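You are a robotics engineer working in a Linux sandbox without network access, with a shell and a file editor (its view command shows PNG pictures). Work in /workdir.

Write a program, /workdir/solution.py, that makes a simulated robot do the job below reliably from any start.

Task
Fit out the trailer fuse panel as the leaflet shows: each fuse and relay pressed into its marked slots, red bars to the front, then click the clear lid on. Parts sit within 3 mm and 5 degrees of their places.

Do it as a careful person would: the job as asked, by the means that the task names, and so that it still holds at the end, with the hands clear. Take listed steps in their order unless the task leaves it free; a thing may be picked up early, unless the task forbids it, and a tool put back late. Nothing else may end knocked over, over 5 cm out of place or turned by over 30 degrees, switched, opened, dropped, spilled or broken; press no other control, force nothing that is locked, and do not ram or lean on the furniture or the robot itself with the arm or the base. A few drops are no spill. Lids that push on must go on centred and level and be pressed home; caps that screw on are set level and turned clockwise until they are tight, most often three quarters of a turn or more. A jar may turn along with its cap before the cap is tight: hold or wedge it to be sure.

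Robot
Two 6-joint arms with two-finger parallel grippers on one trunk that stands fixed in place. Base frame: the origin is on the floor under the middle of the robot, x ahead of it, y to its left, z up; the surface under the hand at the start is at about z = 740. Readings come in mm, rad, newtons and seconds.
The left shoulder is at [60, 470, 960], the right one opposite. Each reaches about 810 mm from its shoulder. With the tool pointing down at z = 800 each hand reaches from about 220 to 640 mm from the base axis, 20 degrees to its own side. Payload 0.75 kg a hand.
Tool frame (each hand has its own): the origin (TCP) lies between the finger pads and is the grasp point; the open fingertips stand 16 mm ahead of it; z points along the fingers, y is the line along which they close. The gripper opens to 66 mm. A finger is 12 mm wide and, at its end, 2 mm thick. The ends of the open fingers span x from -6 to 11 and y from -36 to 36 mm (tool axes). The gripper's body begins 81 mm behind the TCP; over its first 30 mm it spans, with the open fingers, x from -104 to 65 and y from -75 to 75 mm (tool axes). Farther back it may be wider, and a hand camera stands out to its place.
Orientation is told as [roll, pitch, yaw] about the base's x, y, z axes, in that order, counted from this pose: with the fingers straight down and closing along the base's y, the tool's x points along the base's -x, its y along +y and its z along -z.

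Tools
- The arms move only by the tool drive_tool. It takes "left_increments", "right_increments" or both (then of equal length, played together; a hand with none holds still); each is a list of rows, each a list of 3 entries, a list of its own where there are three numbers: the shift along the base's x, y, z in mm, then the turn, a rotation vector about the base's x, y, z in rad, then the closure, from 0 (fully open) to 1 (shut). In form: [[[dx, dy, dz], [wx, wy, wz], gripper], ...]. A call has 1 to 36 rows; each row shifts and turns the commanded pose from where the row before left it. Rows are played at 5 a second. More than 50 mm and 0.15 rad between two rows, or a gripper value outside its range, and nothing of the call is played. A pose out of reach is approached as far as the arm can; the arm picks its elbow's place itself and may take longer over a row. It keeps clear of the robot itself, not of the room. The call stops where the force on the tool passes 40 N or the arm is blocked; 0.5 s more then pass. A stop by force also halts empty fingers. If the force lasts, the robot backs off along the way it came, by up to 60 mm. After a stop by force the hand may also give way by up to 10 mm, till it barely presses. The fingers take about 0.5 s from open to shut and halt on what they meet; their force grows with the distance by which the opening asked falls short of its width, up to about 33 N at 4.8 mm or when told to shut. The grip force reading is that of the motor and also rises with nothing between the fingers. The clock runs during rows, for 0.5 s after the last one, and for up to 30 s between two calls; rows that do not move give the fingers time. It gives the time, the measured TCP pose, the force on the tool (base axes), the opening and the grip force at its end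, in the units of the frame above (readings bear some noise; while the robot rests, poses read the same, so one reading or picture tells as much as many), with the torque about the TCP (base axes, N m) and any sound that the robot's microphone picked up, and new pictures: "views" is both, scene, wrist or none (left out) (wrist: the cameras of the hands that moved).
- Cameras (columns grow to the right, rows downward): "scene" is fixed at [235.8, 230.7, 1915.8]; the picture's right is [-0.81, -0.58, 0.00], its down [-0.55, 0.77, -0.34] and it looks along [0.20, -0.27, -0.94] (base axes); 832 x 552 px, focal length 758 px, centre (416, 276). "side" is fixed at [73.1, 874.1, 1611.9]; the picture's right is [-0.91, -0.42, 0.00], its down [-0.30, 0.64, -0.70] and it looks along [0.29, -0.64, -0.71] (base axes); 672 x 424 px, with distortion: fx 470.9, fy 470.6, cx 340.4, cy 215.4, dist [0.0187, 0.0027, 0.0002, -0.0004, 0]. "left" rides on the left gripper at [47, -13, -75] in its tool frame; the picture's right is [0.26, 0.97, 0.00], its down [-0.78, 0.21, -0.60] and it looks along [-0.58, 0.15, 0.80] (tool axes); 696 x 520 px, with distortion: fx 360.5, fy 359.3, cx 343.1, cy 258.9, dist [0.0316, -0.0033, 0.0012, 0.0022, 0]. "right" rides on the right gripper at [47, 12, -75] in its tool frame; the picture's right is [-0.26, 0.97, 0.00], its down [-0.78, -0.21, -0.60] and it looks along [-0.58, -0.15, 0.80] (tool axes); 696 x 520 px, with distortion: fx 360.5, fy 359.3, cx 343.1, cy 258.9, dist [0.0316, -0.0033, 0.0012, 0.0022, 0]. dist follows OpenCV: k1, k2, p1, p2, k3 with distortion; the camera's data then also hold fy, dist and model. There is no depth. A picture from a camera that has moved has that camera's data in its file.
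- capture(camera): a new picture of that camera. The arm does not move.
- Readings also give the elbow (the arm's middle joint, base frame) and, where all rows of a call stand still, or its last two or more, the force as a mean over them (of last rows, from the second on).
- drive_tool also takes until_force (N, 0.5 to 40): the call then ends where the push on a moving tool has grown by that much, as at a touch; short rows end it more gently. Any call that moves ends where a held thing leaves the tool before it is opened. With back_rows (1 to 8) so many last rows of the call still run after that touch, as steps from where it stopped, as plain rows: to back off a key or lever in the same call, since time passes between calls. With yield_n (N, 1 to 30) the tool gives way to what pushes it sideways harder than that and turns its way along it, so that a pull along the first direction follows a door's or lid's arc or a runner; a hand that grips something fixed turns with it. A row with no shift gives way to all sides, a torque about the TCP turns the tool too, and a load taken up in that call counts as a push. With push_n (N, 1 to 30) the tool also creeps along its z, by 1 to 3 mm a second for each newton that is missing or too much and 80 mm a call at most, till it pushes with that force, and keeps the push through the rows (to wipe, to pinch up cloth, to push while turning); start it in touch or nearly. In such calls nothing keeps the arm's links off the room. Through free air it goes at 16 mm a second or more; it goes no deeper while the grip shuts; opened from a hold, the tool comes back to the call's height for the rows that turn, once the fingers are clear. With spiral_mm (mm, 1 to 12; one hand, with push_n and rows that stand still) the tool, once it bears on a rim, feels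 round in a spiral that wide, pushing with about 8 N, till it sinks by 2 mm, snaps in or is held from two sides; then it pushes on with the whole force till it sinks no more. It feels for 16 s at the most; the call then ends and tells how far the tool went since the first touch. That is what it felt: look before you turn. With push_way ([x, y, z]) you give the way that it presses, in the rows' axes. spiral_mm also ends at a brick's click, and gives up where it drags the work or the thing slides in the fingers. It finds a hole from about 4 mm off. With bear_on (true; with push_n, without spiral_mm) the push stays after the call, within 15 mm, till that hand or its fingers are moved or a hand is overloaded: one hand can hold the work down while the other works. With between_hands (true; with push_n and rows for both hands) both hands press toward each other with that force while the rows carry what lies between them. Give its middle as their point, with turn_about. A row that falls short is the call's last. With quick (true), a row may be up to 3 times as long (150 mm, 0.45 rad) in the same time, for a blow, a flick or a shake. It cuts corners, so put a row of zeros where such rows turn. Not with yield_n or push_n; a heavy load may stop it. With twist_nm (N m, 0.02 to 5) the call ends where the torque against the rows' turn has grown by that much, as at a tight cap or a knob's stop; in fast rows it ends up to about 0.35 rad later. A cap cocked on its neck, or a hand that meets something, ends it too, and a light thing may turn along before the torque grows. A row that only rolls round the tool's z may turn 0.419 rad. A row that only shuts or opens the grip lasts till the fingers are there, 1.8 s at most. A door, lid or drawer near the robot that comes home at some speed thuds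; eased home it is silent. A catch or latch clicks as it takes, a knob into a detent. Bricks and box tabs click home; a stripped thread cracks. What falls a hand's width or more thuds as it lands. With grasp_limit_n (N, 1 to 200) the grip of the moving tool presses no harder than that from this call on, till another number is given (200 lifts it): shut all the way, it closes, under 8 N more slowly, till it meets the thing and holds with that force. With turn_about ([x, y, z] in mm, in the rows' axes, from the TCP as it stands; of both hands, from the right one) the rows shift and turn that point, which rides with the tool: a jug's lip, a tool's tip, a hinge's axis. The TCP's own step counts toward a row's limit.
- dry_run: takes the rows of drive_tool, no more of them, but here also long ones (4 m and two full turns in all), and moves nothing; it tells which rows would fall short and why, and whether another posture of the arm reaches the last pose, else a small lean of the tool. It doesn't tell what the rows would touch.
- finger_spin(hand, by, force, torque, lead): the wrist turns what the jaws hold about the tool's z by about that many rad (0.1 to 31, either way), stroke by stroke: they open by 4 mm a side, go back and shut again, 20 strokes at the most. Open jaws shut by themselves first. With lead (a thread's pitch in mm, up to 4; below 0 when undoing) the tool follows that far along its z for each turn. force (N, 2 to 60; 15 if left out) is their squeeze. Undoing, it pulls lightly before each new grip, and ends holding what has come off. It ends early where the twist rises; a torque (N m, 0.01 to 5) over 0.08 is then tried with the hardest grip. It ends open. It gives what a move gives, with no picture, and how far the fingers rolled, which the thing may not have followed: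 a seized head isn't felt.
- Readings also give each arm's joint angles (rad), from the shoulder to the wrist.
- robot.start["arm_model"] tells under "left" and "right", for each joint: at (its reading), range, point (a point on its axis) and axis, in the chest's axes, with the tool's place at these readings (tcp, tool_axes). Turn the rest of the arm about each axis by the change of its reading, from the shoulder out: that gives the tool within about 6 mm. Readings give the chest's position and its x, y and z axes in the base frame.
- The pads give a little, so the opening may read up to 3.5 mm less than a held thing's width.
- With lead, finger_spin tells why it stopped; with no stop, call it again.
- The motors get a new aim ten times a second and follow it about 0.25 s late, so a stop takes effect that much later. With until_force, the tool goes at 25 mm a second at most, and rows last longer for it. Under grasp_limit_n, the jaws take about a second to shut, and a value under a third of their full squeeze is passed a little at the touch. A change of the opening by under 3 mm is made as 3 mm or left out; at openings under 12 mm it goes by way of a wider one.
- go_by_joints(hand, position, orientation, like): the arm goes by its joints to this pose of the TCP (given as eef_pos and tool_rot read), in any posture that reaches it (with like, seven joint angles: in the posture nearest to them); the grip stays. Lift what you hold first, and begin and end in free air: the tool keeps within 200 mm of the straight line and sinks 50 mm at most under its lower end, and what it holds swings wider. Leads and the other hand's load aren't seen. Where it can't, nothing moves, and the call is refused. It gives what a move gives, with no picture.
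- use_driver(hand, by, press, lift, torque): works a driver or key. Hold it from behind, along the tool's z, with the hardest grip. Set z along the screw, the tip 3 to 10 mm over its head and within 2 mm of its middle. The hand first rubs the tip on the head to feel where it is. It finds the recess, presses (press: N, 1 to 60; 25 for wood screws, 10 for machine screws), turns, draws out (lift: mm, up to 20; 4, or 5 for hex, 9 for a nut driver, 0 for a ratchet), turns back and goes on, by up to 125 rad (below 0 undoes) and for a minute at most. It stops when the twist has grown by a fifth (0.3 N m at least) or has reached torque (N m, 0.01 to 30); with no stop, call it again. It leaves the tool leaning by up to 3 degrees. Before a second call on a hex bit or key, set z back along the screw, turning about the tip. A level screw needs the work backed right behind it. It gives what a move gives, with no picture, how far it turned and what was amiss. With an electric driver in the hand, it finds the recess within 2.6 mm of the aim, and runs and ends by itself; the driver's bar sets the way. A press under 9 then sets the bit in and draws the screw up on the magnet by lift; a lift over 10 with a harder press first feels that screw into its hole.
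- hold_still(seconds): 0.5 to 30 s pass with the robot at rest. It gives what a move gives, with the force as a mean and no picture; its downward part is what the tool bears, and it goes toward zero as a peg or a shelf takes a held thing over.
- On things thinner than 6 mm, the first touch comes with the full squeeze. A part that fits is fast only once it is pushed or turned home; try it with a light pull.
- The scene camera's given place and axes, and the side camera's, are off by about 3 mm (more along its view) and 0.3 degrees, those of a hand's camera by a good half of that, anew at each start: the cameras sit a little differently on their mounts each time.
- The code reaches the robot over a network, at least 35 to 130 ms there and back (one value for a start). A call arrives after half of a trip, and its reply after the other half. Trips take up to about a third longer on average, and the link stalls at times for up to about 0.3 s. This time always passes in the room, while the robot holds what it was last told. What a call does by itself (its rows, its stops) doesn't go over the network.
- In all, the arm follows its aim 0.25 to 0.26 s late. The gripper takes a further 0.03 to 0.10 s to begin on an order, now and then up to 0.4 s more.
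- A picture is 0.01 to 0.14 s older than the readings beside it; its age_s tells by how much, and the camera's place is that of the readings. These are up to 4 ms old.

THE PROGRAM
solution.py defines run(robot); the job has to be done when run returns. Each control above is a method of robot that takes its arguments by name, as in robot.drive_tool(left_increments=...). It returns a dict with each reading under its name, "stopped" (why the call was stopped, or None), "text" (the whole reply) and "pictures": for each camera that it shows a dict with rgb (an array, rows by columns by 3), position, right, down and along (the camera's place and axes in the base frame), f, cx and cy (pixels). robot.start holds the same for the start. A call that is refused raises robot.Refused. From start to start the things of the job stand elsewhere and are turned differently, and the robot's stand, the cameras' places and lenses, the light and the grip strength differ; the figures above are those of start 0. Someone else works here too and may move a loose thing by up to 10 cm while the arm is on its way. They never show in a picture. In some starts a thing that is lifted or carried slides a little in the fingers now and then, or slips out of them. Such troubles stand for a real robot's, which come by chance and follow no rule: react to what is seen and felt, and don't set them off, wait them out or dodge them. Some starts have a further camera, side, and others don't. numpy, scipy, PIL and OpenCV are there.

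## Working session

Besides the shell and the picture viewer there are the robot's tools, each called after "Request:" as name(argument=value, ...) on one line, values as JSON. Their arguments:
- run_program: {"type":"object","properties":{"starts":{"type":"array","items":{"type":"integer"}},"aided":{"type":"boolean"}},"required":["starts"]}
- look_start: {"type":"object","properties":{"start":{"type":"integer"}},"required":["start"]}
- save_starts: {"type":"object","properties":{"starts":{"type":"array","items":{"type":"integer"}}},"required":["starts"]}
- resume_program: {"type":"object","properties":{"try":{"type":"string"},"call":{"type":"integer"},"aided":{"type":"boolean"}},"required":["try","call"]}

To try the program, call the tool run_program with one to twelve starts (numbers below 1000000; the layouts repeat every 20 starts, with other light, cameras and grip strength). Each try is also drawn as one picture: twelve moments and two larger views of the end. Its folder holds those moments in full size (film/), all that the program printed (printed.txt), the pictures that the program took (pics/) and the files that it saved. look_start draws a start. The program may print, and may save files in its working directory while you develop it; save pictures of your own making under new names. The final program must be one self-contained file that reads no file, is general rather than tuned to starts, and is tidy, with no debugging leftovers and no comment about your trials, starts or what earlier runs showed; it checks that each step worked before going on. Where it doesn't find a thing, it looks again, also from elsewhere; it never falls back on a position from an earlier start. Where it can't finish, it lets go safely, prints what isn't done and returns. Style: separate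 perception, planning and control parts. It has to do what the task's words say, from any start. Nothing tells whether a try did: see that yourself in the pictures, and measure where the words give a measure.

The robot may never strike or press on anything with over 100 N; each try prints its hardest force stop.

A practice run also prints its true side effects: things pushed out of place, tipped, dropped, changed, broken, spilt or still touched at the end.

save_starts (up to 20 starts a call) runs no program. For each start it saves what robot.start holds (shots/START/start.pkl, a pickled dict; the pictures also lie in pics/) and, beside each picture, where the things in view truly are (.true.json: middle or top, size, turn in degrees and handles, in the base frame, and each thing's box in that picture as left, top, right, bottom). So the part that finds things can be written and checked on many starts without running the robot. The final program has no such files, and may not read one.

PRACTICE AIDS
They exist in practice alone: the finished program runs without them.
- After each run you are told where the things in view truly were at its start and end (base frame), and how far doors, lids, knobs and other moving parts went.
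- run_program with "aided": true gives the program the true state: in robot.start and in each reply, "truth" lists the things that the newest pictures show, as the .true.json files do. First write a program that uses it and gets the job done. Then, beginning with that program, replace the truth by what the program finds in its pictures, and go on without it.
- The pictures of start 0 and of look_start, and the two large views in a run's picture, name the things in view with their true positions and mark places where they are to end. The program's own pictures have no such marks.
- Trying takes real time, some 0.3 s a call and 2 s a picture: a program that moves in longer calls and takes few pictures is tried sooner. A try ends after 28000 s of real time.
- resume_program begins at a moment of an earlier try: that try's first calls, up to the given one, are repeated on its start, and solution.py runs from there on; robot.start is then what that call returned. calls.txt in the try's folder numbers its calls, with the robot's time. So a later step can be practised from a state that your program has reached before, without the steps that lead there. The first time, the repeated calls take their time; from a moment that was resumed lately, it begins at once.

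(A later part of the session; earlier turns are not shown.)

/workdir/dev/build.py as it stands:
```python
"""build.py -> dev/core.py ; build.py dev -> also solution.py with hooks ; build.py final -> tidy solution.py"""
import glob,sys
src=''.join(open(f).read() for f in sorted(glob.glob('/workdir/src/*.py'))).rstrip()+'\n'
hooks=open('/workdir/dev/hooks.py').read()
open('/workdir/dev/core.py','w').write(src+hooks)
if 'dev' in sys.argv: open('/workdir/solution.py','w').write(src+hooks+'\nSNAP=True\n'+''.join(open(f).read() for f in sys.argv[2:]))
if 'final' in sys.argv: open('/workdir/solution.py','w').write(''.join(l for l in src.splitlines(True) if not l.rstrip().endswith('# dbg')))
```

View /workdir/view/pm.png

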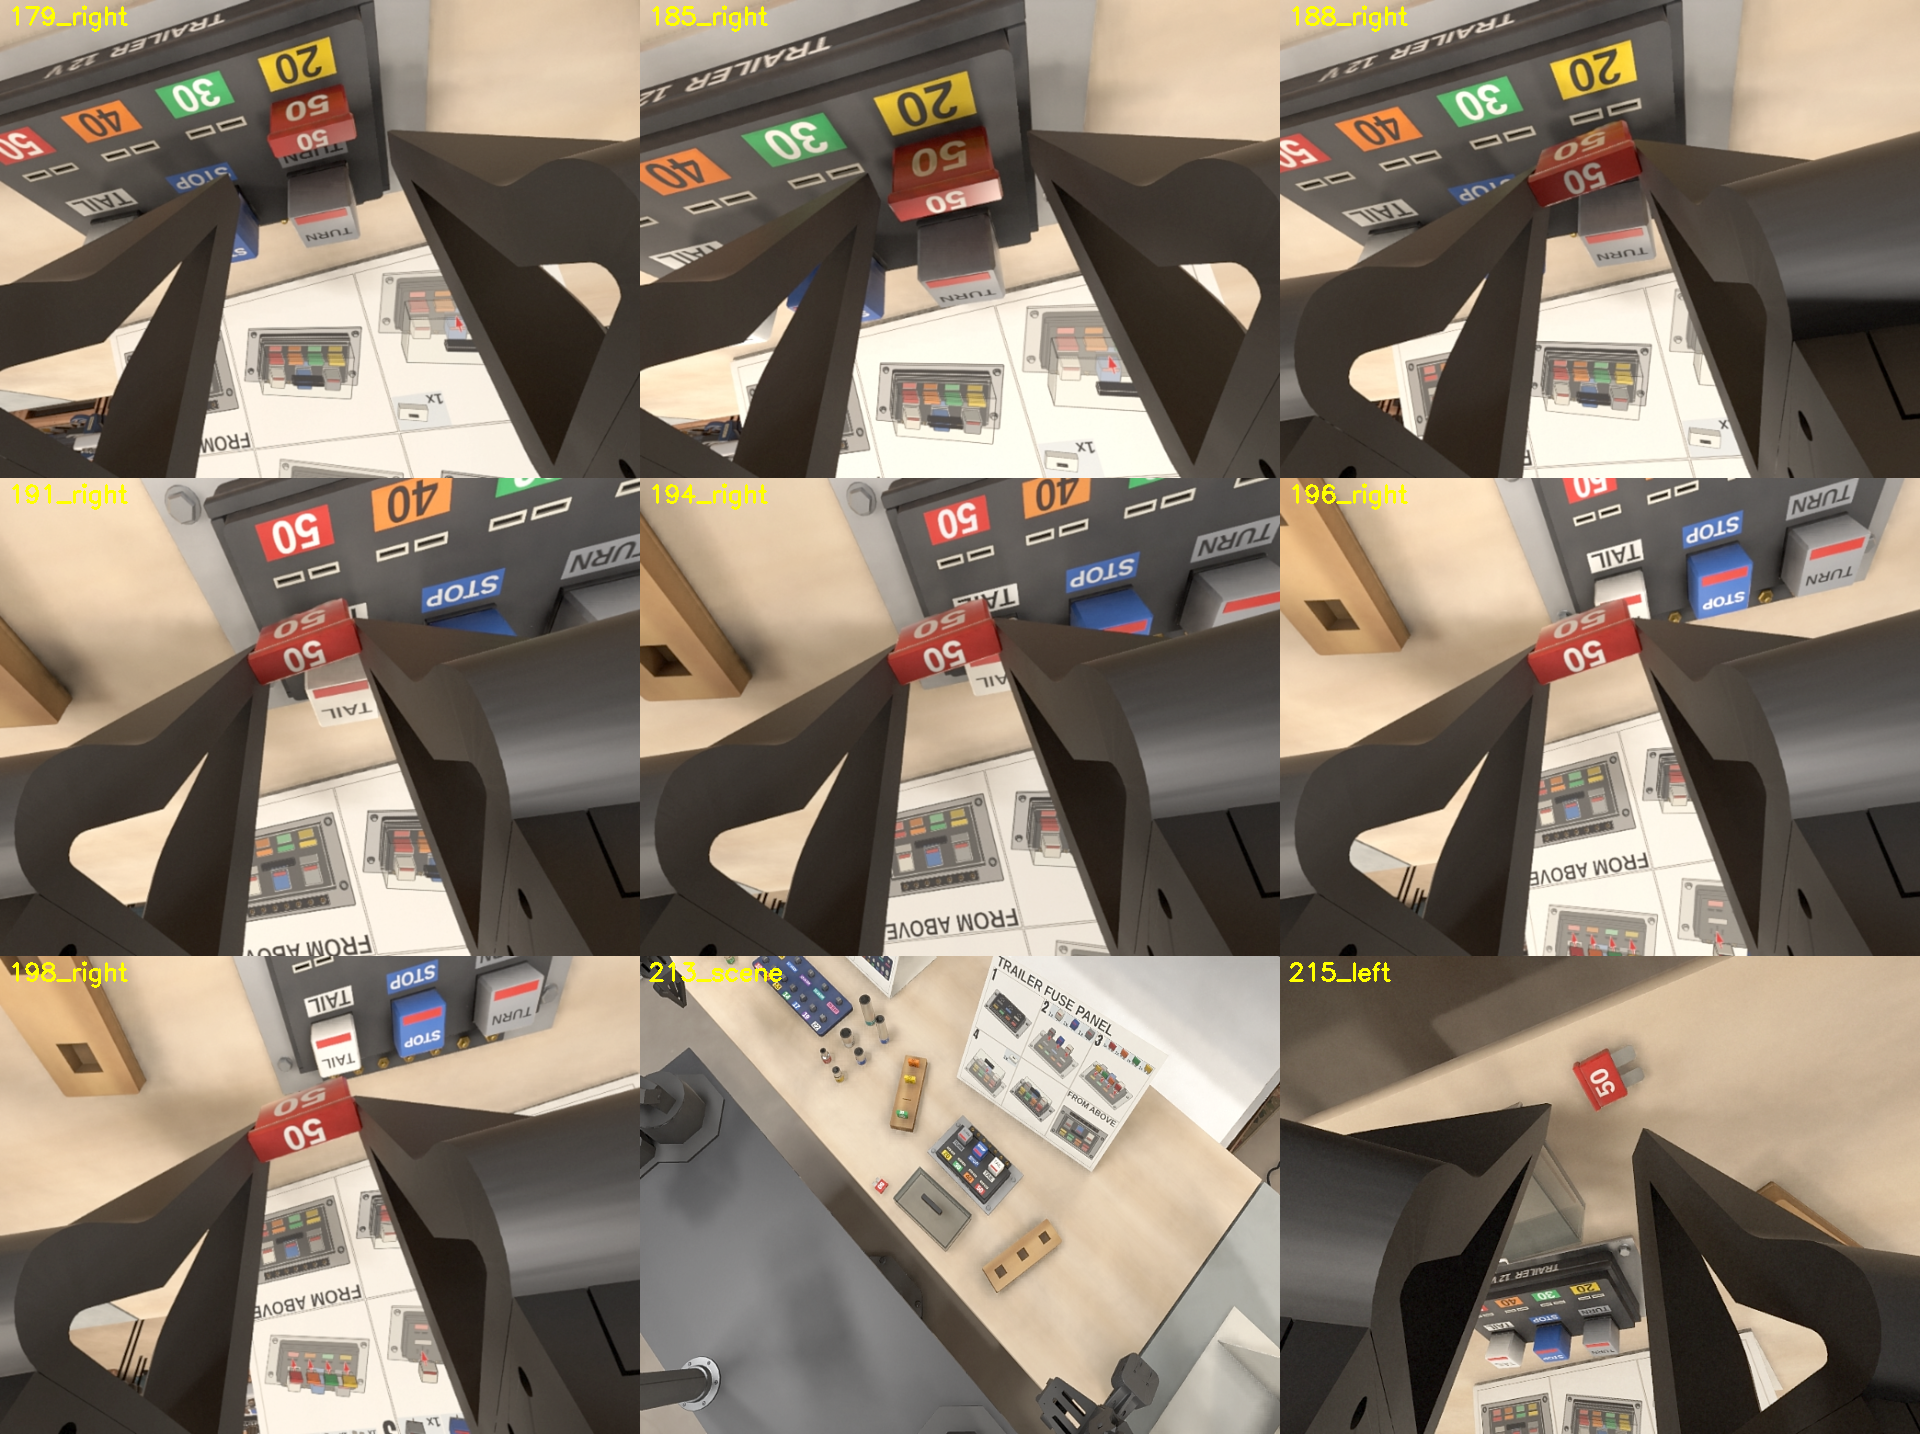

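```bash
cd /workdir; cat src/g_planning.py
```

```text
# ======================================================================================================================
# Planning
# ======================================================================================================================
JOINT_RANGE = np.array([[-2.9, -1.7, 0.5, -2.8, 0.25, -2.88], [2.9, 1.15, 2.95, 2.8, 2.1, 2.88]])
JOINT_COMFORT = np.array([0.3, 0.16, 0.3, 1.9, 0.55, 0.3])  # margins within which a posture counts as strained
LEANS = (-40, -30, -20, -10, 0, 10, 20, 30, 35, 40, 45, 50, 55, 60)
WRIST_REACH, STROKE_HEIGHT = 595.0, 40.0
TRAVEL_LEVEL, LOW_LEVEL = 900.0, 858.0  # small parts are carried low, as they would bounce far
REST_POSES = {"left": hand_pose((250, 520, 1010), 0), "right": hand_pose((250, -520, 1010), 0)}


def strain(side, pose):
    """How near the joints are to their limits; infinite for a pose that the arm can't work in."""
    joints = inverse(SHOULDERS[side], pose)
    margins = np.minimum(joints - JOINT_RANGE[0], JOINT_RANGE[1] - joints)
    return np.inf if margins.min() < 0 else float(np.sum(np.maximum(1 - margins / JOINT_COMFORT, 0) ** 2))


def within_reach(side, pose, reach=WRIST_REACH):
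    wrist = pose[:3, 3] - HAND_LENGTH * pose[:3, 2] - SHOULDERS[side]
    return shift(*wrist * min(reach / length(wrist) - 1, 0)) @ pose


class Obstacles:
    """The table, the robot's stand and the hulls of things, for telling how far a hand keeps from them."""

    def __init__(self, scene, without=None, seated=()):
        poses = {thing: scene.panel.pose @ thing.seat if thing in seated else thing.pose for thing in scene.things(without)}
        bodies = [(STAND, np.eye(4))] + [(solid, pose) for thing, pose in poses.items() for solid in thing.hull]
        self.points = np.vstack([place(pose, solid.outline) for solid, pose in bodies])
        self.planes = np.array([solid.planes @ invert(pose) for solid, pose in bodies])

    def distance(self, points):
        return (self.planes[..., :3] @ points.T + self.planes[..., 3:]).max(axis=1).min()

    def gap(self, bodies):
        """The least distance from (solid, pose) pairs."""
        corners = np.vstack([place(pose, solid.corners) for solid, pose in bodies])
        near = self.points[((self.points > corners.min(axis=0) - 60) & (self.points < corners.max(axis=0) + 60)).all(axis=1)]
        return min(corners[:, 2].min() - TABLE_HEIGHT, self.distance(corners),
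                   *(solid.distance(place(invert(pose), near)).min(initial=60) for solid, pose in bodies))

    def body_gap(self, side, tool):
        return self.gap([(solid, tool) for solid in HAND_BODIES[side]])

    def finger_gap(self, tool, opening):
        return self.gap([(FINGER, tool @ finger) for finger in finger_poses(opening)])

    def opening(self, tool, width):
        """How far to open round something so as to keep as clear of it as of its neighbours."""
        def room(play):
            return min(play, self.finger_gap(tool, width + 2 * play) + 1.5)

        return width + 2 * max((2.5, 4, 6, 9), key=lambda play: room(play) + 0.01 * play)


def route(side, start, goal, obstacles, lowest):
    """Poses that lead up, across and down to a goal, clear of the obstacles. The wrist's joints turn evenly."""
    shoulder = SHOULDERS[side]
    for level in max(lowest, min(start[2, 3], goal[2, 3])) + np.arange(0, 201, 50):
        ends = [within_reach(side, raised(pose, max(level - pose[2, 3], 0))) for pose in (start, goal)]
        postures = np.linspace(*(inverse(shoulder, pose) for pose in ends), 9)
        across = [within_reach(side, frame(forward(shoulder, joints)[0][:3, :3], position))
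                  for joints, position in zip(postures, np.linspace(*(pose[:3, 3] for pose in ends), 9))]
        if min(obstacles.body_gap(side, pose) for pose in across) > 20:
            break
    return across + [goal]


def viewpoints(side, target, obstacles, count, nearest, random):
    """Poses from which a hand's camera sees a point, in postures as unlike one another as can be."""
    poses = []
    for yaw, lean in itertools.product(np.arange(-130, 111, 20) + random.uniform(0, 20), (5, 20, 35, 50)):
        for distance in range(nearest, nearest + 161, 40):
            pose = hand_pose(target, yaw * DEG, lean * DEG) @ shift(0.2 * distance, 0, -distance)
            if strain(side, pose) < 0.8 and obstacles.body_gap(side, pose) > 40 and obstacles.finger_gap(pose, 66) > 50:
                poses.append((distance, pose))
                break
    if len(poses) < count:
        return []
    wrists = np.array([inverse(SHOULDERS[side], pose)[3:] * (1.5, 1.5, 1) for _, pose in poses])
    remoteness = np.array([distance / 120 for distance, _ in poses])
    chosen = [int(np.argmin(remoteness + np.linalg.norm(wrists - wrists.mean(axis=0), axis=1)))]
    while len(chosen) < count:
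        novelty = np.linalg.norm(wrists[:, None] - wrists[chosen], axis=2).min(axis=1)
        chosen.append(int(np.argmax(np.minimum(novelty, 1.3) / remoteness)))
    return [poses[index][1] for index in sorted(chosen, key=lambda index: wrists[index, 2])]


@dataclass(eq=False)
class Grasp:
    side: str
    tool: np.ndarray  # in the part's frame
    width: float
    cost: float = 0.0
    slack: float = 0.0  # how far the gaps round the hand may fall short


@dataclass(eq=False)
class Place:
    """Where a part can be put: its seat, or a stopover at which to take hold of it anew."""
    carrier: Thing
    offset: np.ndarray
    slotted: bool = False
    final: bool = False
    onward: float = np.inf  # cost of the rest of the way to the seat

    pose = Thing.pose


class Planner:
    """Finds the cheapest way to bring one part to its seat. The parts in seated are taken to be in theirs by then."""

    STOPOVER_COST = 3.0

    def __init__(self, scene, part, seated=()):
        self.scene, self.part, self.seated = scene, part, seated
        self.obstacles = Obstacles(scene, part, seated)
        self.fallen = part.kind is not LID and tilt_of(part.pose) > 20 * DEG
        self.grasps = list(self.all_grasps())
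        self.seats = [Place(scene.panel, part.seat @ turn(Z, yaw * DEG), True, True, yaw / 120) for yaw in part.kind.ways_round]
        self.here = Place(part.carrier, part.offset)
        self.costs = {}

    def all_grasps(self):
        """Each has a cost for leaning, for taking little of the part, and for being like one that has failed.

        A fallen part may also be taken between its top and the ends of its blades.
        """
        kind = self.part.kind
        leans, reaches = LEANS, ((0, 8),) if kind is LID else ((0, 8), (4, 8))
        holds = [(shift(z=kind.hold) @ turn(Z, yaw * DEG), width, False) for yaw, width in kind.widths.items()]
        if self.fallen:
            leans, reaches = sorted({*range(-165, 181, 15), *LEANS}), ((0, 8), (0, 4), (0, 1), (0, -1))
            span = self.part.hull[0].corners[:, 2].max() + kind.blades
            holds += [(shift(z=span / 2 - kind.blades) @ attitude, span, True) for attitude in ON_A_SIDE[:2]]
        ways = yawed(np.eye(4), kind.ways_round)
        for side, (hold, width, endwise), lean, (higher, depth) in itertools.product(SIDES, holds, leans, reaches):
            tool = hold @ hand_pose((0, 0, higher), 0, lean * DEG) @ shift(-3, 0, depth - 16)
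            failures = sum(max(np.exp(-(length(difference(failed.tool, way @ tool)[3:]) / 0.25) ** 2) for way in ways)
                           for failed in self.part.failed_grasps if failed.side == side)
            leaning = 5 if endwise else min(((lean - 20) / 35) ** 2, 4)
            yield Grasp(side, tool, width, leaning + 0.15 * higher + 0.2 * (8 - depth) + 0.7 * failures)

    def cost(self, grasp, where):
        """Of holding the part at a place."""
        if (grasp, where) not in self.costs:
            tool = where.pose @ grasp.tool
            cost = strain(grasp.side, tool) if tool[2, 2] < -0.25 else np.inf
            if cost < np.inf:
                cost = max(cost, strain(grasp.side, raised(tool, 55))) + self.tightness(grasp, tool, where is self.here)
            if cost < np.inf and where.carrier is None and self.part.kind is not LID:
                cost += self.risk(grasp, tool)
            self.costs[grasp, where] = cost
        return self.costs[grasp, where]

    def tightness(self, grasp, tool, taking):
        """The cost of narrow gaps round the hand. As a last resort, the fingers may brush a fallen part's neighbours."""
        fingers = self.obstacles.finger_gap(tool, grasp.width + 5)
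        if fingers < -(4.5 if taking and self.fallen else grasp.slack):
            return np.inf
        body = self.obstacles.body_gap(grasp.side, tool) - 7
        if body < -grasp.slack:
            return np.inf
        return 2 * max(1 - body / 20, 0) ** 2 + 2 * max(1 - fingers / 4, 0) ** 2 + (10 if taking and fingers < 0 else 0)

    def risk(self, grasp, tool):
        """The cost of bringing the hand low over spots at which something unknown may stand."""
        spots = self.doubtful_spots[np.linalg.norm(self.doubtful_spots - tool[:3, 3], axis=1) < 250]
        bodies = [(solid, tool) for solid in HAND_BODIES[grasp.side]]
        bodies += [(FINGER, tool @ pose) for pose in finger_poses(grasp.width + 12)]
        return 0.6 * sum(np.sum(solid.distance(place(invert(pose), spots)) < 5) for solid, pose in bodies)

    @cached_property
    def doubtful_spots(self):
        spots = self.scene.doubtful_spots()
        return np.vstack([spots + height * Z for height in (15, 40, 75)])

    def best_place(self, grasp, places):
        choices = [(self.cost(grasp, where) + where.onward, where) for where in places if where.onward < np.inf]
        return min(choices, key=lambda choice: choice[0], default=(np.inf, None))

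    def best_grasp(self, start, places):
        best = (np.inf, None)
        for grasp in self.grasps:
            cost = grasp.cost + self.cost(grasp, start)
            if cost < best[0]:
                best = min(best, (cost + self.best_place(grasp, places)[0], grasp), key=lambda choice: choice[0])
        return best

    @cached_property
    def stopovers(self):
        """A fuse stands loosely in another's slots, a relay on its blades, the lid on the table; a fallen part may lie."""
        scene, part = self.scene, self.part
        if part.kind is FUSE:
            spare = [other for other in scene.parts
                     if other.kind is FUSE and not (other is part or other.carrier is scene.panel or other in self.seated)]
            places = [Place(scene.panel, pose, True) for other in spare for pose in yawed(other.seat, FUSE.ways_round)]
        else:
            places = self.flat_places(None, self.free_spots, [np.eye(4)])
        if part.kind is RELAY:
            places += self.flat_places(scene.panel, [shift(*spot) for spot in BARE_PANEL_SPOTS], [np.eye(4)])
        if self.fallen:
            places += self.flat_places(None, self.free_spots[:3], ON_A_SIDE)
        for goals in (self.seats, self.seats + places):
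            for where in places:
                where.onward = self.STOPOVER_COST + self.best_grasp(where, goals)[0]
        return places

    def flat_places(self, carrier, spots, attitudes):
        corners = np.vstack([solid.corners for solid in self.part.hull])
        return [Place(carrier, pose @ raised(attitude, -place(attitude, corners)[:, 2].min()))
                for spot in spots for pose in yawed(spot, range(0, 360, 30)) for attitude in attitudes]

    @cached_property
    def free_spots(self):
        """Spots of bare table with room for the part, as near as can be to both shoulders."""
        room = length(self.part.hull[0].corners[0, :2]) + 20
        spots = [spot for spot in self.scene.bare_spots(room, self.part) if self.obstacles.distance(spot[None] + Z) > room]
        chosen = []
        for spot in sorted(spots, key=lambda spot: max(length(spot - shoulder) for shoulder in SHOULDERS.values())):
            if len(chosen) < 5 and all(length(spot - other) > 70 for other in chosen):
                chosen.append(spot)
        return [shift(*spot) for spot in chosen]

    def choose_grasp(self):
        """The grasp to begin with, or None if there is no way."""
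        cost, grasp = self.best_grasp(self.here, self.seats)
        if cost > self.STOPOVER_COST + 1:
            cost, grasp = self.best_grasp(self.here, self.seats + self.stopovers)
        return grasp

    def choose_place(self, grasp):
        """Where to put the part that is held so, or None if nowhere will do."""
        cost, where = self.best_place(grasp, self.seats)
        if cost > self.STOPOVER_COST + 1:
            cost, where = self.best_place(grasp, self.seats + self.stopovers)
        return where if cost < np.inf else None

    def any_place(self, grasp):
        """A place on the table at which to be rid of the part that is held so, or None."""
        places = self.flat_places(None, self.free_spots, [np.eye(4)] if self.part.kind is LID else [np.eye(4), *ON_A_SIDE])
        possible = [where for where in places if self.cost(grasp, where) < np.inf]
        return min(possible, key=lambda where: self.cost(grasp, where), default=None)


def next_part(scene, parts):
    """Which of the parts of one step to fit next: the first of the first order that leaves a way for each of them."""
    @cache
    def has_way(part, seated):
        return Planner(scene, part, seated).choose_grasp() is not None

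    for order in itertools.permutations(parts):
        if all(has_way(part, frozenset(order[:index])) for index, part in enumerate(order)):
            return order[0]
    return next((part for part in parts if has_way(part, frozenset())), parts[0])
```

```bash
cd /workdir; cat src/h_arm.py; sed -n 30,140p src/b2_robot.py; sed -n 1,60p src/c_vision.py
```

```text
# ======================================================================================================================
# Control: one arm
# ======================================================================================================================
class Arm:
    """Keeps track of the commanded pose (the aim), which the soft joints follow only roughly."""

    STIFFNESS = np.array([250, 258, 250, 80, 83, 30]) * 1000.0  # of the joints, in N mm per rad
    STOPS = np.array([[-3.04, -1.8, 0.3, -3.04, 0.05, -3.04], [3.04, 1.217, 3.09, 3.04, 2.19, 3.04]])

    def __init__(self, robot, side, calibration):
        self.robot, self.side, self.calibration = robot, side, calibration
        self.shoulder = SHOULDERS[side]
        self.read(robot.start)
        self.aim = read_pose(robot.start, side)
        self.closure = 0.0
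        self.clicked = False

    def read(self, reply):
        self.reply = reply
        self.joints = read_joints(reply, self.side)
        self.opening = reply[self.side + "_width"]
        self.force = np.array(reply.get(self.side + "_mean force", reply[self.side + "_ft_force"]), float)

    @property
    def pose(self):
        return self.calibration.tool(self.side, self.joints)

    @property
    def camera(self):
        return self.pose @ self.calibration.mount(self.side)

    def play(self, aims, views="none"):
        """Drives through aims, one a row."""
        for first in range(0, len(aims), 36):
            rows = []
            for aim in aims[first:first + 36]:
                joints = inverse(self.shoulder, within_reach(self.side, aim, WRIST_REACH + 6))
                aim = forward(self.shoulder, np.clip(joints, *self.STOPS))[0]
                step = difference(aim, self.aim)
                rows.append([step[:3].tolist(), step[3:].tolist(), self.closure])
                self.aim = aim
            try:
                self.read(self.robot.drive_tool(**{self.side + "_increments": rows}, views=views))
            except self.robot.Refused as refusal:
                self.aim = read_pose(self.reply, self.side)
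                raise Trouble(f"a move of the {self.side} arm was refused: {refusal}") from None
            heard = " ".join(line for line in self.reply["text"].splitlines() if line.startswith("heard"))
            self.clicked |= "snap" in heard or "click" in heard
            if self.reply["stopped"] or "out of reach" in self.reply["text"]:
                self.aim = read_pose(self.reply, self.side)
                raise Trouble(f"the {self.side} arm was stopped: {self.reply['stopped'] or 'out of reach'}")

    def follow(self, aims, pace=25.0, rest=0):
        """Goes straight from aim to aim, at pace mm a row at most."""
        rows = [self.aim]
        for aim in aims:
            start, step = rows[-1], difference(aim, rows[-1])
            count = int(max(length(step[:3]) / pace, length(step[3:]) / 0.12)) + 1
            rows += [advance(start, step * k / count) for k in range(1, count + 1)]
        self.play(rows[1:] + rows[-1:] * rest)

    def aim_for(self, pose):
        return forward(self.shoulder, self.calibration.joints_for(self.side, pose))[0]

    def travel(self, pose, obstacles, level=TRAVEL_LEVEL):
        self.follow(route(self.side, self.aim, self.aim_for(pose), obstacles, level), 35)

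    def rise(self, height):
        self.follow([raised(self.aim, height)], 10)

    def stroke(self, aim):
        """Rises and comes down on an aim, always alike, so that the joints' friction leaves the tool off it always alike."""
        top = raised(aim, STROKE_HEIGHT)
        sideways = np.array([-np.sin(self.joints[0]), np.cos(self.joints[0]), 0])
        self.follow([raised(self.aim, max(top[2, 3] - self.aim[2, 3], 0)), shift(*10 * sideways) @ top, top]
                    + [raised(aim, STROKE_HEIGHT * share) for share in (0.6, 0.3, 0.1, 0)], rest=1)

    def pressing(self, aim, force, point):
        """The aim at which a tool that bears on something at a point pushes straight down harder by force."""
        wrench = -force * np.r_[Z, np.cross(point - self.pose[:3, 3], Z)]
        yielding = wrench @ forward(self.shoulder, self.joints)[1] / self.STIFFNESS
        return forward(self.shoulder, inverse(self.shoulder, aim) + yielding)[0]

    def grip(self, opening):
        self.closure = float(np.clip(1 - opening / 66, 0, 1))
        self.play([self.aim] * 4)

    def holds(self, width):
        return self.closure == 1 and -3.5 < self.opening - width < 1.5

    def look(self):
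        self.play([self.aim], views="wrist")
        view = View(self.reply["pictures"][self.side], self.camera)
        for finger in finger_poses(self.opening + (3.6 if self.closure == 1 else 1)):
            view.cover(FINGER, self.pose @ finger)
        return view


    axes = np.array([Z, turret[:, 1], turret[:, 1], fore[:, 2], rolled[:, 1], tool[:, 2]])
    pivots = np.array([shoulder, shoulder, elbow, wrist, wrist, wrist])
    return frame(tool, tip), np.c_[np.cross(axes, tip - pivots), axes].T


def inverse(shoulder, pose):
    """Joints for a tool pose; a pose out of reach gives the stretched arm."""
    wrist = pose[:3, 3] - HAND_LENGTH * pose[:3, 2] - shoulder
    upper, kink = np.hypot(ELBOW_OFFSET, UPPER_ARM), np.arctan2(ELBOW_OFFSET, UPPER_ARM)
    bend = np.arccos(np.clip((wrist @ wrist - upper ** 2 - FOREARM ** 2) / (2 * upper * FOREARM), -1, 1))
    waist = np.arctan2(wrist[1], wrist[0])
    lift = (np.arctan2(np.hypot(*wrist[:2]), wrist[2]) - kink
            - np.arctan2(FOREARM * np.sin(bend), upper + FOREARM * np.cos(bend)))
    hand = (about_z(waist) @ about_y(lift + bend + kink)).T @ pose[:3, :3]
    return np.array([waist, lift, bend + kink, np.arctan2(hand[1, 2], hand[0, 2]),
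                     np.arccos(np.clip(hand[2, 2], -1, 1)), np.arctan2(hand[2, 1], -hand[2, 0])])


def hand_pose(position, yaw, lean=0.0):
    """The tool pointing down, turned by yaw, and leaning back toward its camera by lean."""
    return shift(*position) @ turn(Z, yaw) @ turn(Y, -lean) @ POINTING_DOWN


def read_pose(reply, side):
    rotation = Rotation.from_euler("xyz", reply[side + "_tool_rot"]).as_matrix()
    return frame(rotation, reply[side + "_eef_pos"]) @ POINTING_DOWN


def read_joints(reply, side):
    """The joint readings, refined by the finer reading of the tool's position."""
    joints = np.array(reply[side + "_joint angles"])[[0, 1, 3, 4, 5, 6]] * ([-1, 1, 1, -1, 1, -1] if side == "left" else 1)
    pose, jacobian = forward(SHOULDERS[side], joints)
    weighted = jacobian.T / np.square([0.12] * 3 + [0.002] * 3)
    error = difference(read_pose(reply, side), pose)
    return joints + np.linalg.solve(weighted @ jacobian + np.eye(6) / 0.0006 ** 2, weighted @ error)


STAND = box(280, 1400, TABLE_HEIGHT, 825, at=(40, 0))  # the part of it that the hands come near
FINGER = Solid([(x, y, z) for *xs, y, z in ((-2.7, 9.3, 0, 16), (-2.7, 9.3, 2.5, 16), (-26, 10, 0, -46), (-26, 27, 14, -46),
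                                            (-26, 27, 27, -46), (-22, 10, 0, -72), (-22, 22, 27, -72)) for x in xs])
CAMERA_PROFILE = ((22, -80), (54, -71), (65, -82), (54, -94), (22, -94))
# The camera on its stalk, the rail that the fingers run on, the bracket opposite the camera, and the wrist.
HAND_BODIES = {side: [Solid([(x, sign * y, z) for x, z in CAMERA_PROFILE for y in (0, 24)]),
                      box(46, 152, -96, -72), box(96, 58, -140, -94, at=(-66, 0)), box(70, 76, -230, -96)]
               for side, sign in (("left", -1), ("right", 1))}


def finger_poses(opening):
    """Where the two fingers are in the tool's frame; one is the other's mirror image."""
    return [frame(np.diag([1, sign, 1]), (0, sign * opening / 2, 0)) for sign in (1, -1)]


# ======================================================================================================================
# Perception: matching shapes to pictures
# ======================================================================================================================
class View:
    """A picture, its camera's pose, and the pixels that the hand does not cover."""

    def __init__(self, picture, pose=None):
        self.rgb = np.asarray(picture["rgb"]).astype(np.float32)
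        self.focal = np.array([picture["f"], picture.get("fy", picture["f"])], float)
        self.centre = np.array([picture["cx"], picture["cy"]], float)
        self.lens = np.array(picture.get("dist", np.zeros(5)), float)
        if pose is None:
            axes = np.array([picture["right"], picture["down"], picture["along"]], float).T
            pose = frame(Rotation.from_matrix(axes).as_matrix(), picture["position"])
        self.pose = pose
        self.size = np.array(self.rgb.shape[1::-1])
        self.free = np.ones(self.rgb.shape[:2], np.uint8)
        self.riders = []
        smooth = cv2.GaussianBlur(self.rgb, (0, 0), 0.6)
        self.slopes = [cv2.Scharr(smooth, cv2.CV_32F, 1 - k, k, scale=1 / 32) for k in (0, 1)]
        self.grain = 2 + 4 * np.median(np.abs(self.slopes[0][::4, ::4]))

    @cached_property
    def edge_maps(self):
        """For each of twelve directions, how clearly an edge that runs that way passes near each pixel."""
        xx, xy, yy = ((self.slopes[i] * self.slopes[j]).sum(axis=2) for i, j in ((0, 0), (0, 1), (1, 1)))
        maps = []
        for angle in np.arange(12) * np.pi / 12:
            power = (xx * np.sin(angle) ** 2 - xy * np.sin(2 * angle) + yy * np.cos(angle) ** 2).clip(0)
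            clarity = (power / (xx + yy + 1e-6)) ** 8 * power / (power + self.grain ** 2)
            maps.append(cv2.GaussianBlur(cv2.dilate(clarity.astype(np.float32), np.ones((3, 3))), (0, 0), 1))
        maps = np.array(maps)
        maps -= maps.mean(axis=0)
        maps[:, (0, -1)], maps[:, :, (0, -1)] = 0, 0
        return maps

    def look_up(self, maps, index, pixels):
        pixels = np.round(pixels).clip(0, self.size - 1).astype(int)
        return maps[index, pixels[..., 1], pixels[..., 0]]

    def project(self, points):
        local = place(invert(self.pose), points)
        x, y = (local[..., k] / np.maximum(local[..., 2], 1.0) for k in (0, 1))
        k1, k2, p1, p2 = self.lens[:4]
        r2 = np.minimum(x * x + y * y, 4.0)
        gain = 1 + r2 * (k1 + r2 * k2)
        return np.stack([x * gain + 2 * p1 * x * y + p2 * (r2 + 2 * x * x),
                         y * gain + 2 * p2 * x * y + p1 * (r2 + 2 * y * y)], axis=-1) * self.focal + self.centre

    def on_level(self, pixel, height):
        """Where a pixel's ray meets a level plane."""
        matrix = np.array([[self.focal[0], 0, self.centre[0]], [0, self.focal[1], self.centre[1]], [0, 0, 1]])
        ray = self.pose[:3, :3] @ np.r_[cv2.undistortPoints(np.array([[pixel]], float), matrix, self.lens)[0, 0], 1]
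        return self.pose[:3, 3] + ray * (height - self.pose[2, 3]) / min(ray[2], -0.05)

    def scale_at(self, point):
        """Pixels per mm."""
        return self.focal[0] / max(place(invert(self.pose), point)[2], 30.0)

    def cover(self, solid, pose):
```

```bash
cd /workdir; python3 dev/build.py dev
```

```text
(no output)
```

Request:
run_program(starts=[117,120])

```text
start 117: the program ran to its end; ended at 740 s after 347 calls; force stops 0; side effects: none; picture: runs/043_start117/film.png
truly, at the start (base frame, mm): plug-in relay middle [439.0, -304.0, 767.0], turned -12.0 degrees; plug-in relay middle [502.0, -318.0, 767.0], turned -102.0 degrees; plug-in relay middle [377.0, -291.0, 767.0], turned 168.0 degrees; maxi fuse middle [531.0, 180.0, 765.0], turned -56.0 degrees; maxi fuse middle [456.0, 128.0, 765.0], turned -56.0 degrees; maxi fuse middle [569.0, 206.0, 765.0], turned -56.0 degrees; maxi fuse middle [494.0, 154.0, 765.0], turned -56.0 degrees; clear panel lid middle [355.0, -84.0, 770.0], turned 94.0 degrees; wooden relay block middle [439.0, -304.0, 750.0], turned -102.0 degrees; wooden fuse block middle [512.0, 167.0, 750.0], turned -56.0 degrees; banded short socket middle [410.0, 335.0, 759.0], turned -61.0 degrees; fuse panel leaflet middle [761.0, -83.0, 873.0], turned -81.0 degrees
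truly, at the end (base frame, mm): plug-in relay middle [524.0, -28.0, 778.0], turned -90.0 degrees; plug-in relay middle [524.0, -81.0, 778.0], turned -90.0 degrees; plug-in relay middle [524.0, -133.0, 778.0], turned -89.0 degrees; maxi fuse middle [479.0, -24.0, 775.0], turned -90.0 degrees; maxi fuse middle [479.0, -61.0, 775.0], turned -90.0 degrees; maxi fuse middle [479.0, -99.0, 775.0], turned -90.0 degrees; maxi fuse middle [479.0, -138.0, 775.0], turned -90.0 degrees; clear panel lid middle [500.0, -80.0, 792.0], turned -90.0 degrees; banded short socket middle [420.0, 400.0, 759.0], turned -135.0 degrees; banded short socket middle [410.0, 335.0, 759.0], turned -61.0 degrees; wooden relay block middle [432.0, -307.0, 750.0], turned -101.0 degrees; banded short socket middle [495.0, 395.0, 759.0], turned -93.0 degrees; socket holder middle [510.0, 620.0, 753.0], turned -90.0 degrees; banded short socket middle [485.0, 330.0, 759.0], turned -77.0 degrees; banded deep socket middle [580.0, 400.0, 778.0], turned -125.0 degrees
Trying again, since the right arm was stopped: stopped in row 6 (right hand): the held thing left the tool; the commanded pose is now the measured one.
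All relays, fuses and the lid are fitted.

start 120: the program ran to its end; ended at 765 s after 354 calls; force stops 0; side effects: none; picture: runs/043_start120/film.png
truly, at the start (base frame, mm): plug-in relay middle [510.0, -196.0, 767.0], turned -7.0 degrees; plug-in relay middle [574.0, -203.0, 767.0], turned -97.0 degrees; plug-in relay middle [447.0, -188.0, 767.0], turned 173.0 degrees; maxi fuse middle [610.0, 147.0, 765.0], turned -101.0 degrees; maxi fuse middle [519.0, 166.0, 765.0], turned -101.0 degrees; maxi fuse middle [655.0, 138.0, 765.0], turned -101.0 degrees; maxi fuse middle [565.0, 157.0, 765.0], turned -101.0 degrees; clear panel lid middle [407.0, -9.0, 770.0], turned -86.0 degrees; wooden relay block middle [510.0, -196.0, 750.0], turned -97.0 degrees; banded short socket middle [460.0, 385.0, 759.0], turned -61.0 degrees; wooden fuse block middle [587.0, 152.0, 750.0], turned -101.0 degrees; banded short socket middle [535.0, 380.0, 759.0], turned -77.0 degrees; banded short socket middle [470.0, 450.0, 759.0], turned -135.0 degrees
truly, at the end (base frame, mm): plug-in relay middle [574.0, 22.0, 778.0], turned -90.0 degrees; plug-in relay middle [574.0, -30.0, 777.0], turned -90.0 degrees; plug-in relay middle [574.0, -82.0, 778.0], turned -90.0 degrees; maxi fuse middle [529.0, 27.0, 775.0], turned -90.0 degrees; maxi fuse middle [529.0, -11.0, 775.0], turned -90.0 degrees; maxi fuse middle [529.0, -49.0, 775.0], turned -90.0 degrees; maxi fuse middle [529.0, -88.0, 775.0], turned -90.0 degrees; clear panel lid middle [550.0, -30.0, 792.0], turned -90.0 degrees; banded short socket middle [470.0, 450.0, 759.0], turned -135.0 degrees; banded short socket middle [460.0, 385.0, 759.0], turned -61.0 degrees; banded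 short socket middle [545.0, 445.0, 759.0], turned -93.0 degrees; banded short socket middle [535.0, 380.0, 759.0], turned -77.0 degrees; socket holder middle [560.0, 670.0, 753.0], turned -90.0 degrees
All relays, fuses and the lid are fitted.
```

```bash
cd /workdir; cp dev/final_a.py solution.py; cat dev/dbg.py; cat src/d_calibration.py; grep -n -B25 -A30 "left the tool" runs/043_start117/trace.txt | cut -c1-200 | head -120
```

```text
import sys; sys.path.insert(0,'/workdir/dev')
import json, pickle, glob, os, time
import cv2, numpy as np
import core
from core import *
from m import mont
def load(base):
    d=json.load(open(base+'.json')); d['rgb']=cv2.imread(base+'.png')[:,:,::-1].copy(); return d
def show(ims,cols,f='a'): mont(ims,f'/workdir/view/{f}.png',cols)
# ======================================================================================================================
# Perception: where the hands and the panel truly are
# ======================================================================================================================
class Calibration:
    """A Kalman filter for the panel's place and, per hand, the errors of its joint readings and of its camera's mount."""

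    PANEL_ERRORS = [5, 5, 1.5, 0.03]
    HAND_ERRORS = [0.015, 0.007, 0.007, 0.05, 0.02, 0.035] + [1.2, 1.2, 2.0, 0.004, 0.004, 0.004]
    UNEXPLAINED = np.diag(np.square([0.2, 0.2, 0.2, 0.0015, 0.0015, 0.0015]))
    BLOCKS = {"left": slice(4, 16), "right": slice(16, 28)}

    def __init__(self, start):
        self.first_panel = None
        self.given_mounts = {side: invert(read_pose(start, side)) @ View(start["pictures"][side]).pose for side in SIDES}
        self.state = np.zeros(28)
        self.covariance = np.diag(np.square(self.PANEL_ERRORS + 2 * self.HAND_ERRORS))

    @property
    def pose(self):
        """The panel's."""
        return shift(*self.state[:3]) @ self.first_panel @ turn(Z, self.state[3])

    def mount(self, side):
        return self.given_mounts[side] @ from_vector(self.state[self.BLOCKS[side]][6:])

    def tool(self, side, joints):
        return forward(SHOULDERS[side], joints + self.state[self.BLOCKS[side]][:6])[0]

    def joints_for(self, side, pose):
        """The joint readings at which the tool truly has this pose."""
        return inverse(SHOULDERS[side], pose) - self.state[self.BLOCKS[side]][:6]

    def panel_from_camera(self, side, joints):
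        """The panel's pose in a camera's frame, and how that changes with the state."""
        state, poses = self.state, []
        for step in np.vstack([np.zeros(28), 1e-5 * np.eye(28)]):
            self.state = state + step
            poses.append(invert(self.tool(side, joints) @ self.mount(side)) @ self.pose)
        self.state = state
        return poses[0], np.array([to_vector(invert(poses[0]) @ pose) for pose in poses[1:]]).T / 1e-5

    def observe(self, side, joints, view, others=()):
        """Matches the panel in a hand's view, and learns from it if the match is good."""
        panel = self.pose
        _, slope = self.panel_from_camera(side, joints)
        spread = slope @ self.covariance @ slope.T + self.UNEXPLAINED
        doubt = np.sqrt(np.diag(spread)[:2].sum())
        start = panel
        if doubt > 2.5:
            yaws = np.arange(-6, 7, 3) * DEG
            _, start = search(view, [(PANEL, np.eye(4))], [panel @ turn(Z, yaw) for yaw in yaws], 8 + 2.5 * doubt, 0.7)
        reach = int(np.clip(4 + 3 * doubt * view.scale_at(panel[:3, 3]), 5, 14))
        match = align(view, PANEL, panel, spread, reach, others, start)
        if match.count < 25 or match.share < 0.6:
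            return None
        seen, before = invert(view.pose) @ match.pose, self.state
        for _ in range(3):
            expected, slope = self.panel_from_camera(side, joints)
            spread = slope @ self.covariance @ slope.T + self.UNEXPLAINED
            gain = self.covariance @ slope.T @ np.linalg.inv(spread)
            self.state = before + gain @ (to_vector(invert(expected) @ seen) + slope @ (self.state - before))
        remaining = np.linalg.inv(np.linalg.inv(spread) + match.information)
        self.covariance = self.covariance - gain @ (spread - remaining) @ gain.T
        view.pose = self.pose @ invert(seen)
        return match


266-276    hold 0.86 125 [ 0.9 -0.4 -0.4  0.3  0.3 -0. ]
267-276    hover [ 1.  -0.  -0.9  0.1 -0.3  0.4]
268-277    peck [ 0.3 -0.6  1.6  0.1  0.2 -0.1] [1.6 0.4 2.2]
269-278    sink [ 0.2 -0.4  3.1  0.1  0.3  0.1] [-1.4  3.1  4.2]
270-279    panel (np.float64(1.0), np.int64(84), array([-0.2, -0.2, -0.2,  0. , -0. , -0.1]))
271-279    hold 0.82 113 [ 0.9 -0.5 -0.5  0.2  0.4 -0.2]
272-280    push 1 0 [ 0.1 -0.1 -8.4  0.1  0.2  0.2] [-4.8  5.8  7.5]
273-281    push 3 0 [ 0.2  0.2 -6.   0.2  0.3  0.3] [-1.3  2.6  7.9]
274-282    push 6 0 [ 0.3  0.1 -5.   0.2  0.1  0.2] [-4.2  4.8 12.7]
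275-283    push 10 0 [ 0.   0.2 -4.2  0.3  0.2  0.1] [-1.4  3.9 17.4]
276-284    !! drive_tool None ['heard: snap']
277-284    push 14 0 [ 0.2 -0.1 -0.3  0.2 -0.   0.2] [-1.2  3.1 18.4]
278-285    eased [-0.2  0.3  0.   0.1  0.2  0.3] [-3.4  4.2  4.5]
279-288    panel (np.float64(0.98), np.int64(165), array([ 0.1, -0.2, -0. , -0. , -0. ,  0. ]))
280-288    locate 0.83 156 1.0 [ 0.2  0.   0.  -0.3  0.3 -0.4]
281-288    left at [ 0.  -0.2  0.   0.3  0.3 -0.4]
282-290    follow the relay block 0.73 0.73 [0. 0. 0. 0. 0. 0.]
283-290    follow the fuse block 0.81 0.82 [ 2.5 -1.9  0.   0.   0.   1. ]
284-290   == the lid right [ -0.1   0.   61.5  31.3  -0.  177.3]
285-295    locate 0.78 298 0.88 [ 0.  -0.4 -1.  -0.1  0.1  0.6]
286-297    locate 0.76 236 0.6 [-0.2  0.   0.3  0.   0.1  0.1]
287-297    reach [ 1.1  0.1 -0.1  0.2 -0.2 -0. ] [-0.5  0.1  1.8]
288-298    shut 11.2 [-0.1  0.4  3.1]
289-300    hold 0.82 209 [-0.4  0.5  0.   0.5  0.3 -0. ]
290-300    place True [ 0.  0. -8.  0.  0.  0.]
291:301    !! drive_tool stopped in row 6 (right hand): the held thing left the tool; the commanded pose is now the measured one ['stopped in row 6 (right hand): the held thing left the tool; the comm
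292:301 Trying again, since the right arm was stopped: stopped in row 6 (right hand): the held thing left the tool; the commanded pose is now the measured one.
293-306    follow the relay block 0.73 0.73 [0. 0. 0. 0. 0. 0.]
294-306    follow the fuse block 0.81 0.82 [ 0.  0.  0.  0.  0. -1.]
295-306    lid merit 2.1818678243994123
296-313    recognise 0.88 0.81 [356.4 -79.1 738.8] 1
297-313   == the lid right [ 4.3  0.  60.4  0.  10.   0. ]
298-318    locate 0.89 344 0.8 [-0.7  0.7 -0.2  0.5  0.3  0.2]
299-320    locate 0.79 257 0.75 [ 0.   0.1  0.3  0.1 -0.1  0.1]
300-320    reach [ 0.3 -0.6  1.1 -0.   0.1  0.1] [0.3 1.3 1.7]
301-321    shut 11.2 [0.2 0.7 4.1]
302-323    hold 0.83 213 [ 0.3 -0.2  0.  -0.1 -0.3  0.1]
303-323    place True [ 0.  0. -8.  0.  0.  0.]
304-326    panel (np.float64(0.78), np.int64(60), array([-0.5, -0.3,  0.1, -0. ,  0. ,  0. ]))
305-326    hold 0.86 223 [ 0.3 -0.1  0.  -0.  -0.3  0. ]
306-326    hover [ 2.6  0.4 -1.4  2.  -1.7 -0.6]
307-328    panel (np.float64(0.92), np.int64(59), array([-0.1, -0.2,  0. , -0. ,  0. ,  0. ]))
308-328    hold 0.82 214 [ 0.3 -0.1 -0.  -0.  -0.3  0.1]
309-328    hover [ 0.5  0.4  3.1  0.5 -0.4 -0.1]
310-330    panel (np.float64(0.91), np.int64(50), array([-0. , -0.4,  0.1, -0. ,  0. ,  0. ]))
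311-330    hold 0.79 206 [ 0.3 -0.1  0.  -0.  -0.4  0.1]
312-330    hover [-0.1 -1.8 -4.9 -0.4  0.4  0.1]
313-331    peck [-1.4  0.4 -0.1 -0.3  0.5 -0.1] [0.5 1.9 3.6]
314-332    panel (np.float64(0.91), np.int64(42), array([ 0.1, -0. ,  0. , -0. ,  0. ,  0. ]))
315-332    hold 0.78 191 [ 0.4 -0.2  0.1 -0.1 -0.5  0. ]
316-333    peck [-1.4  0.4 -0.1 -0.   0.4 -0.1] [0.6 1.4 3.9]
317-334    peck [ 1.  -0.7  0.2 -0.1 -0.1  0.2] [2.2 2.1 7.2]
318-335    panel (np.float64(0.91), np.int64(43), array([-0.1,  0.1,  0. , -0. ,  0. , -0. ]))
319-335    hold 0.74 158 [ 1.6 -0.9 -1.1 -0.2 -0.8  0.1]
320-336    peck [ 0.8  1.6  3.6  0.2 -0.3  0.2] [-0.4  0.5  0.8]
321-337    panel (np.float64(0.85), np.int64(40), array([-0.1, -0. ,  0. , -0. ,  0. , -0. ]))
322-337    hold 0.83 190 [ 0.3 -0.   0.2  0.1 -0.5 -0.2]
```

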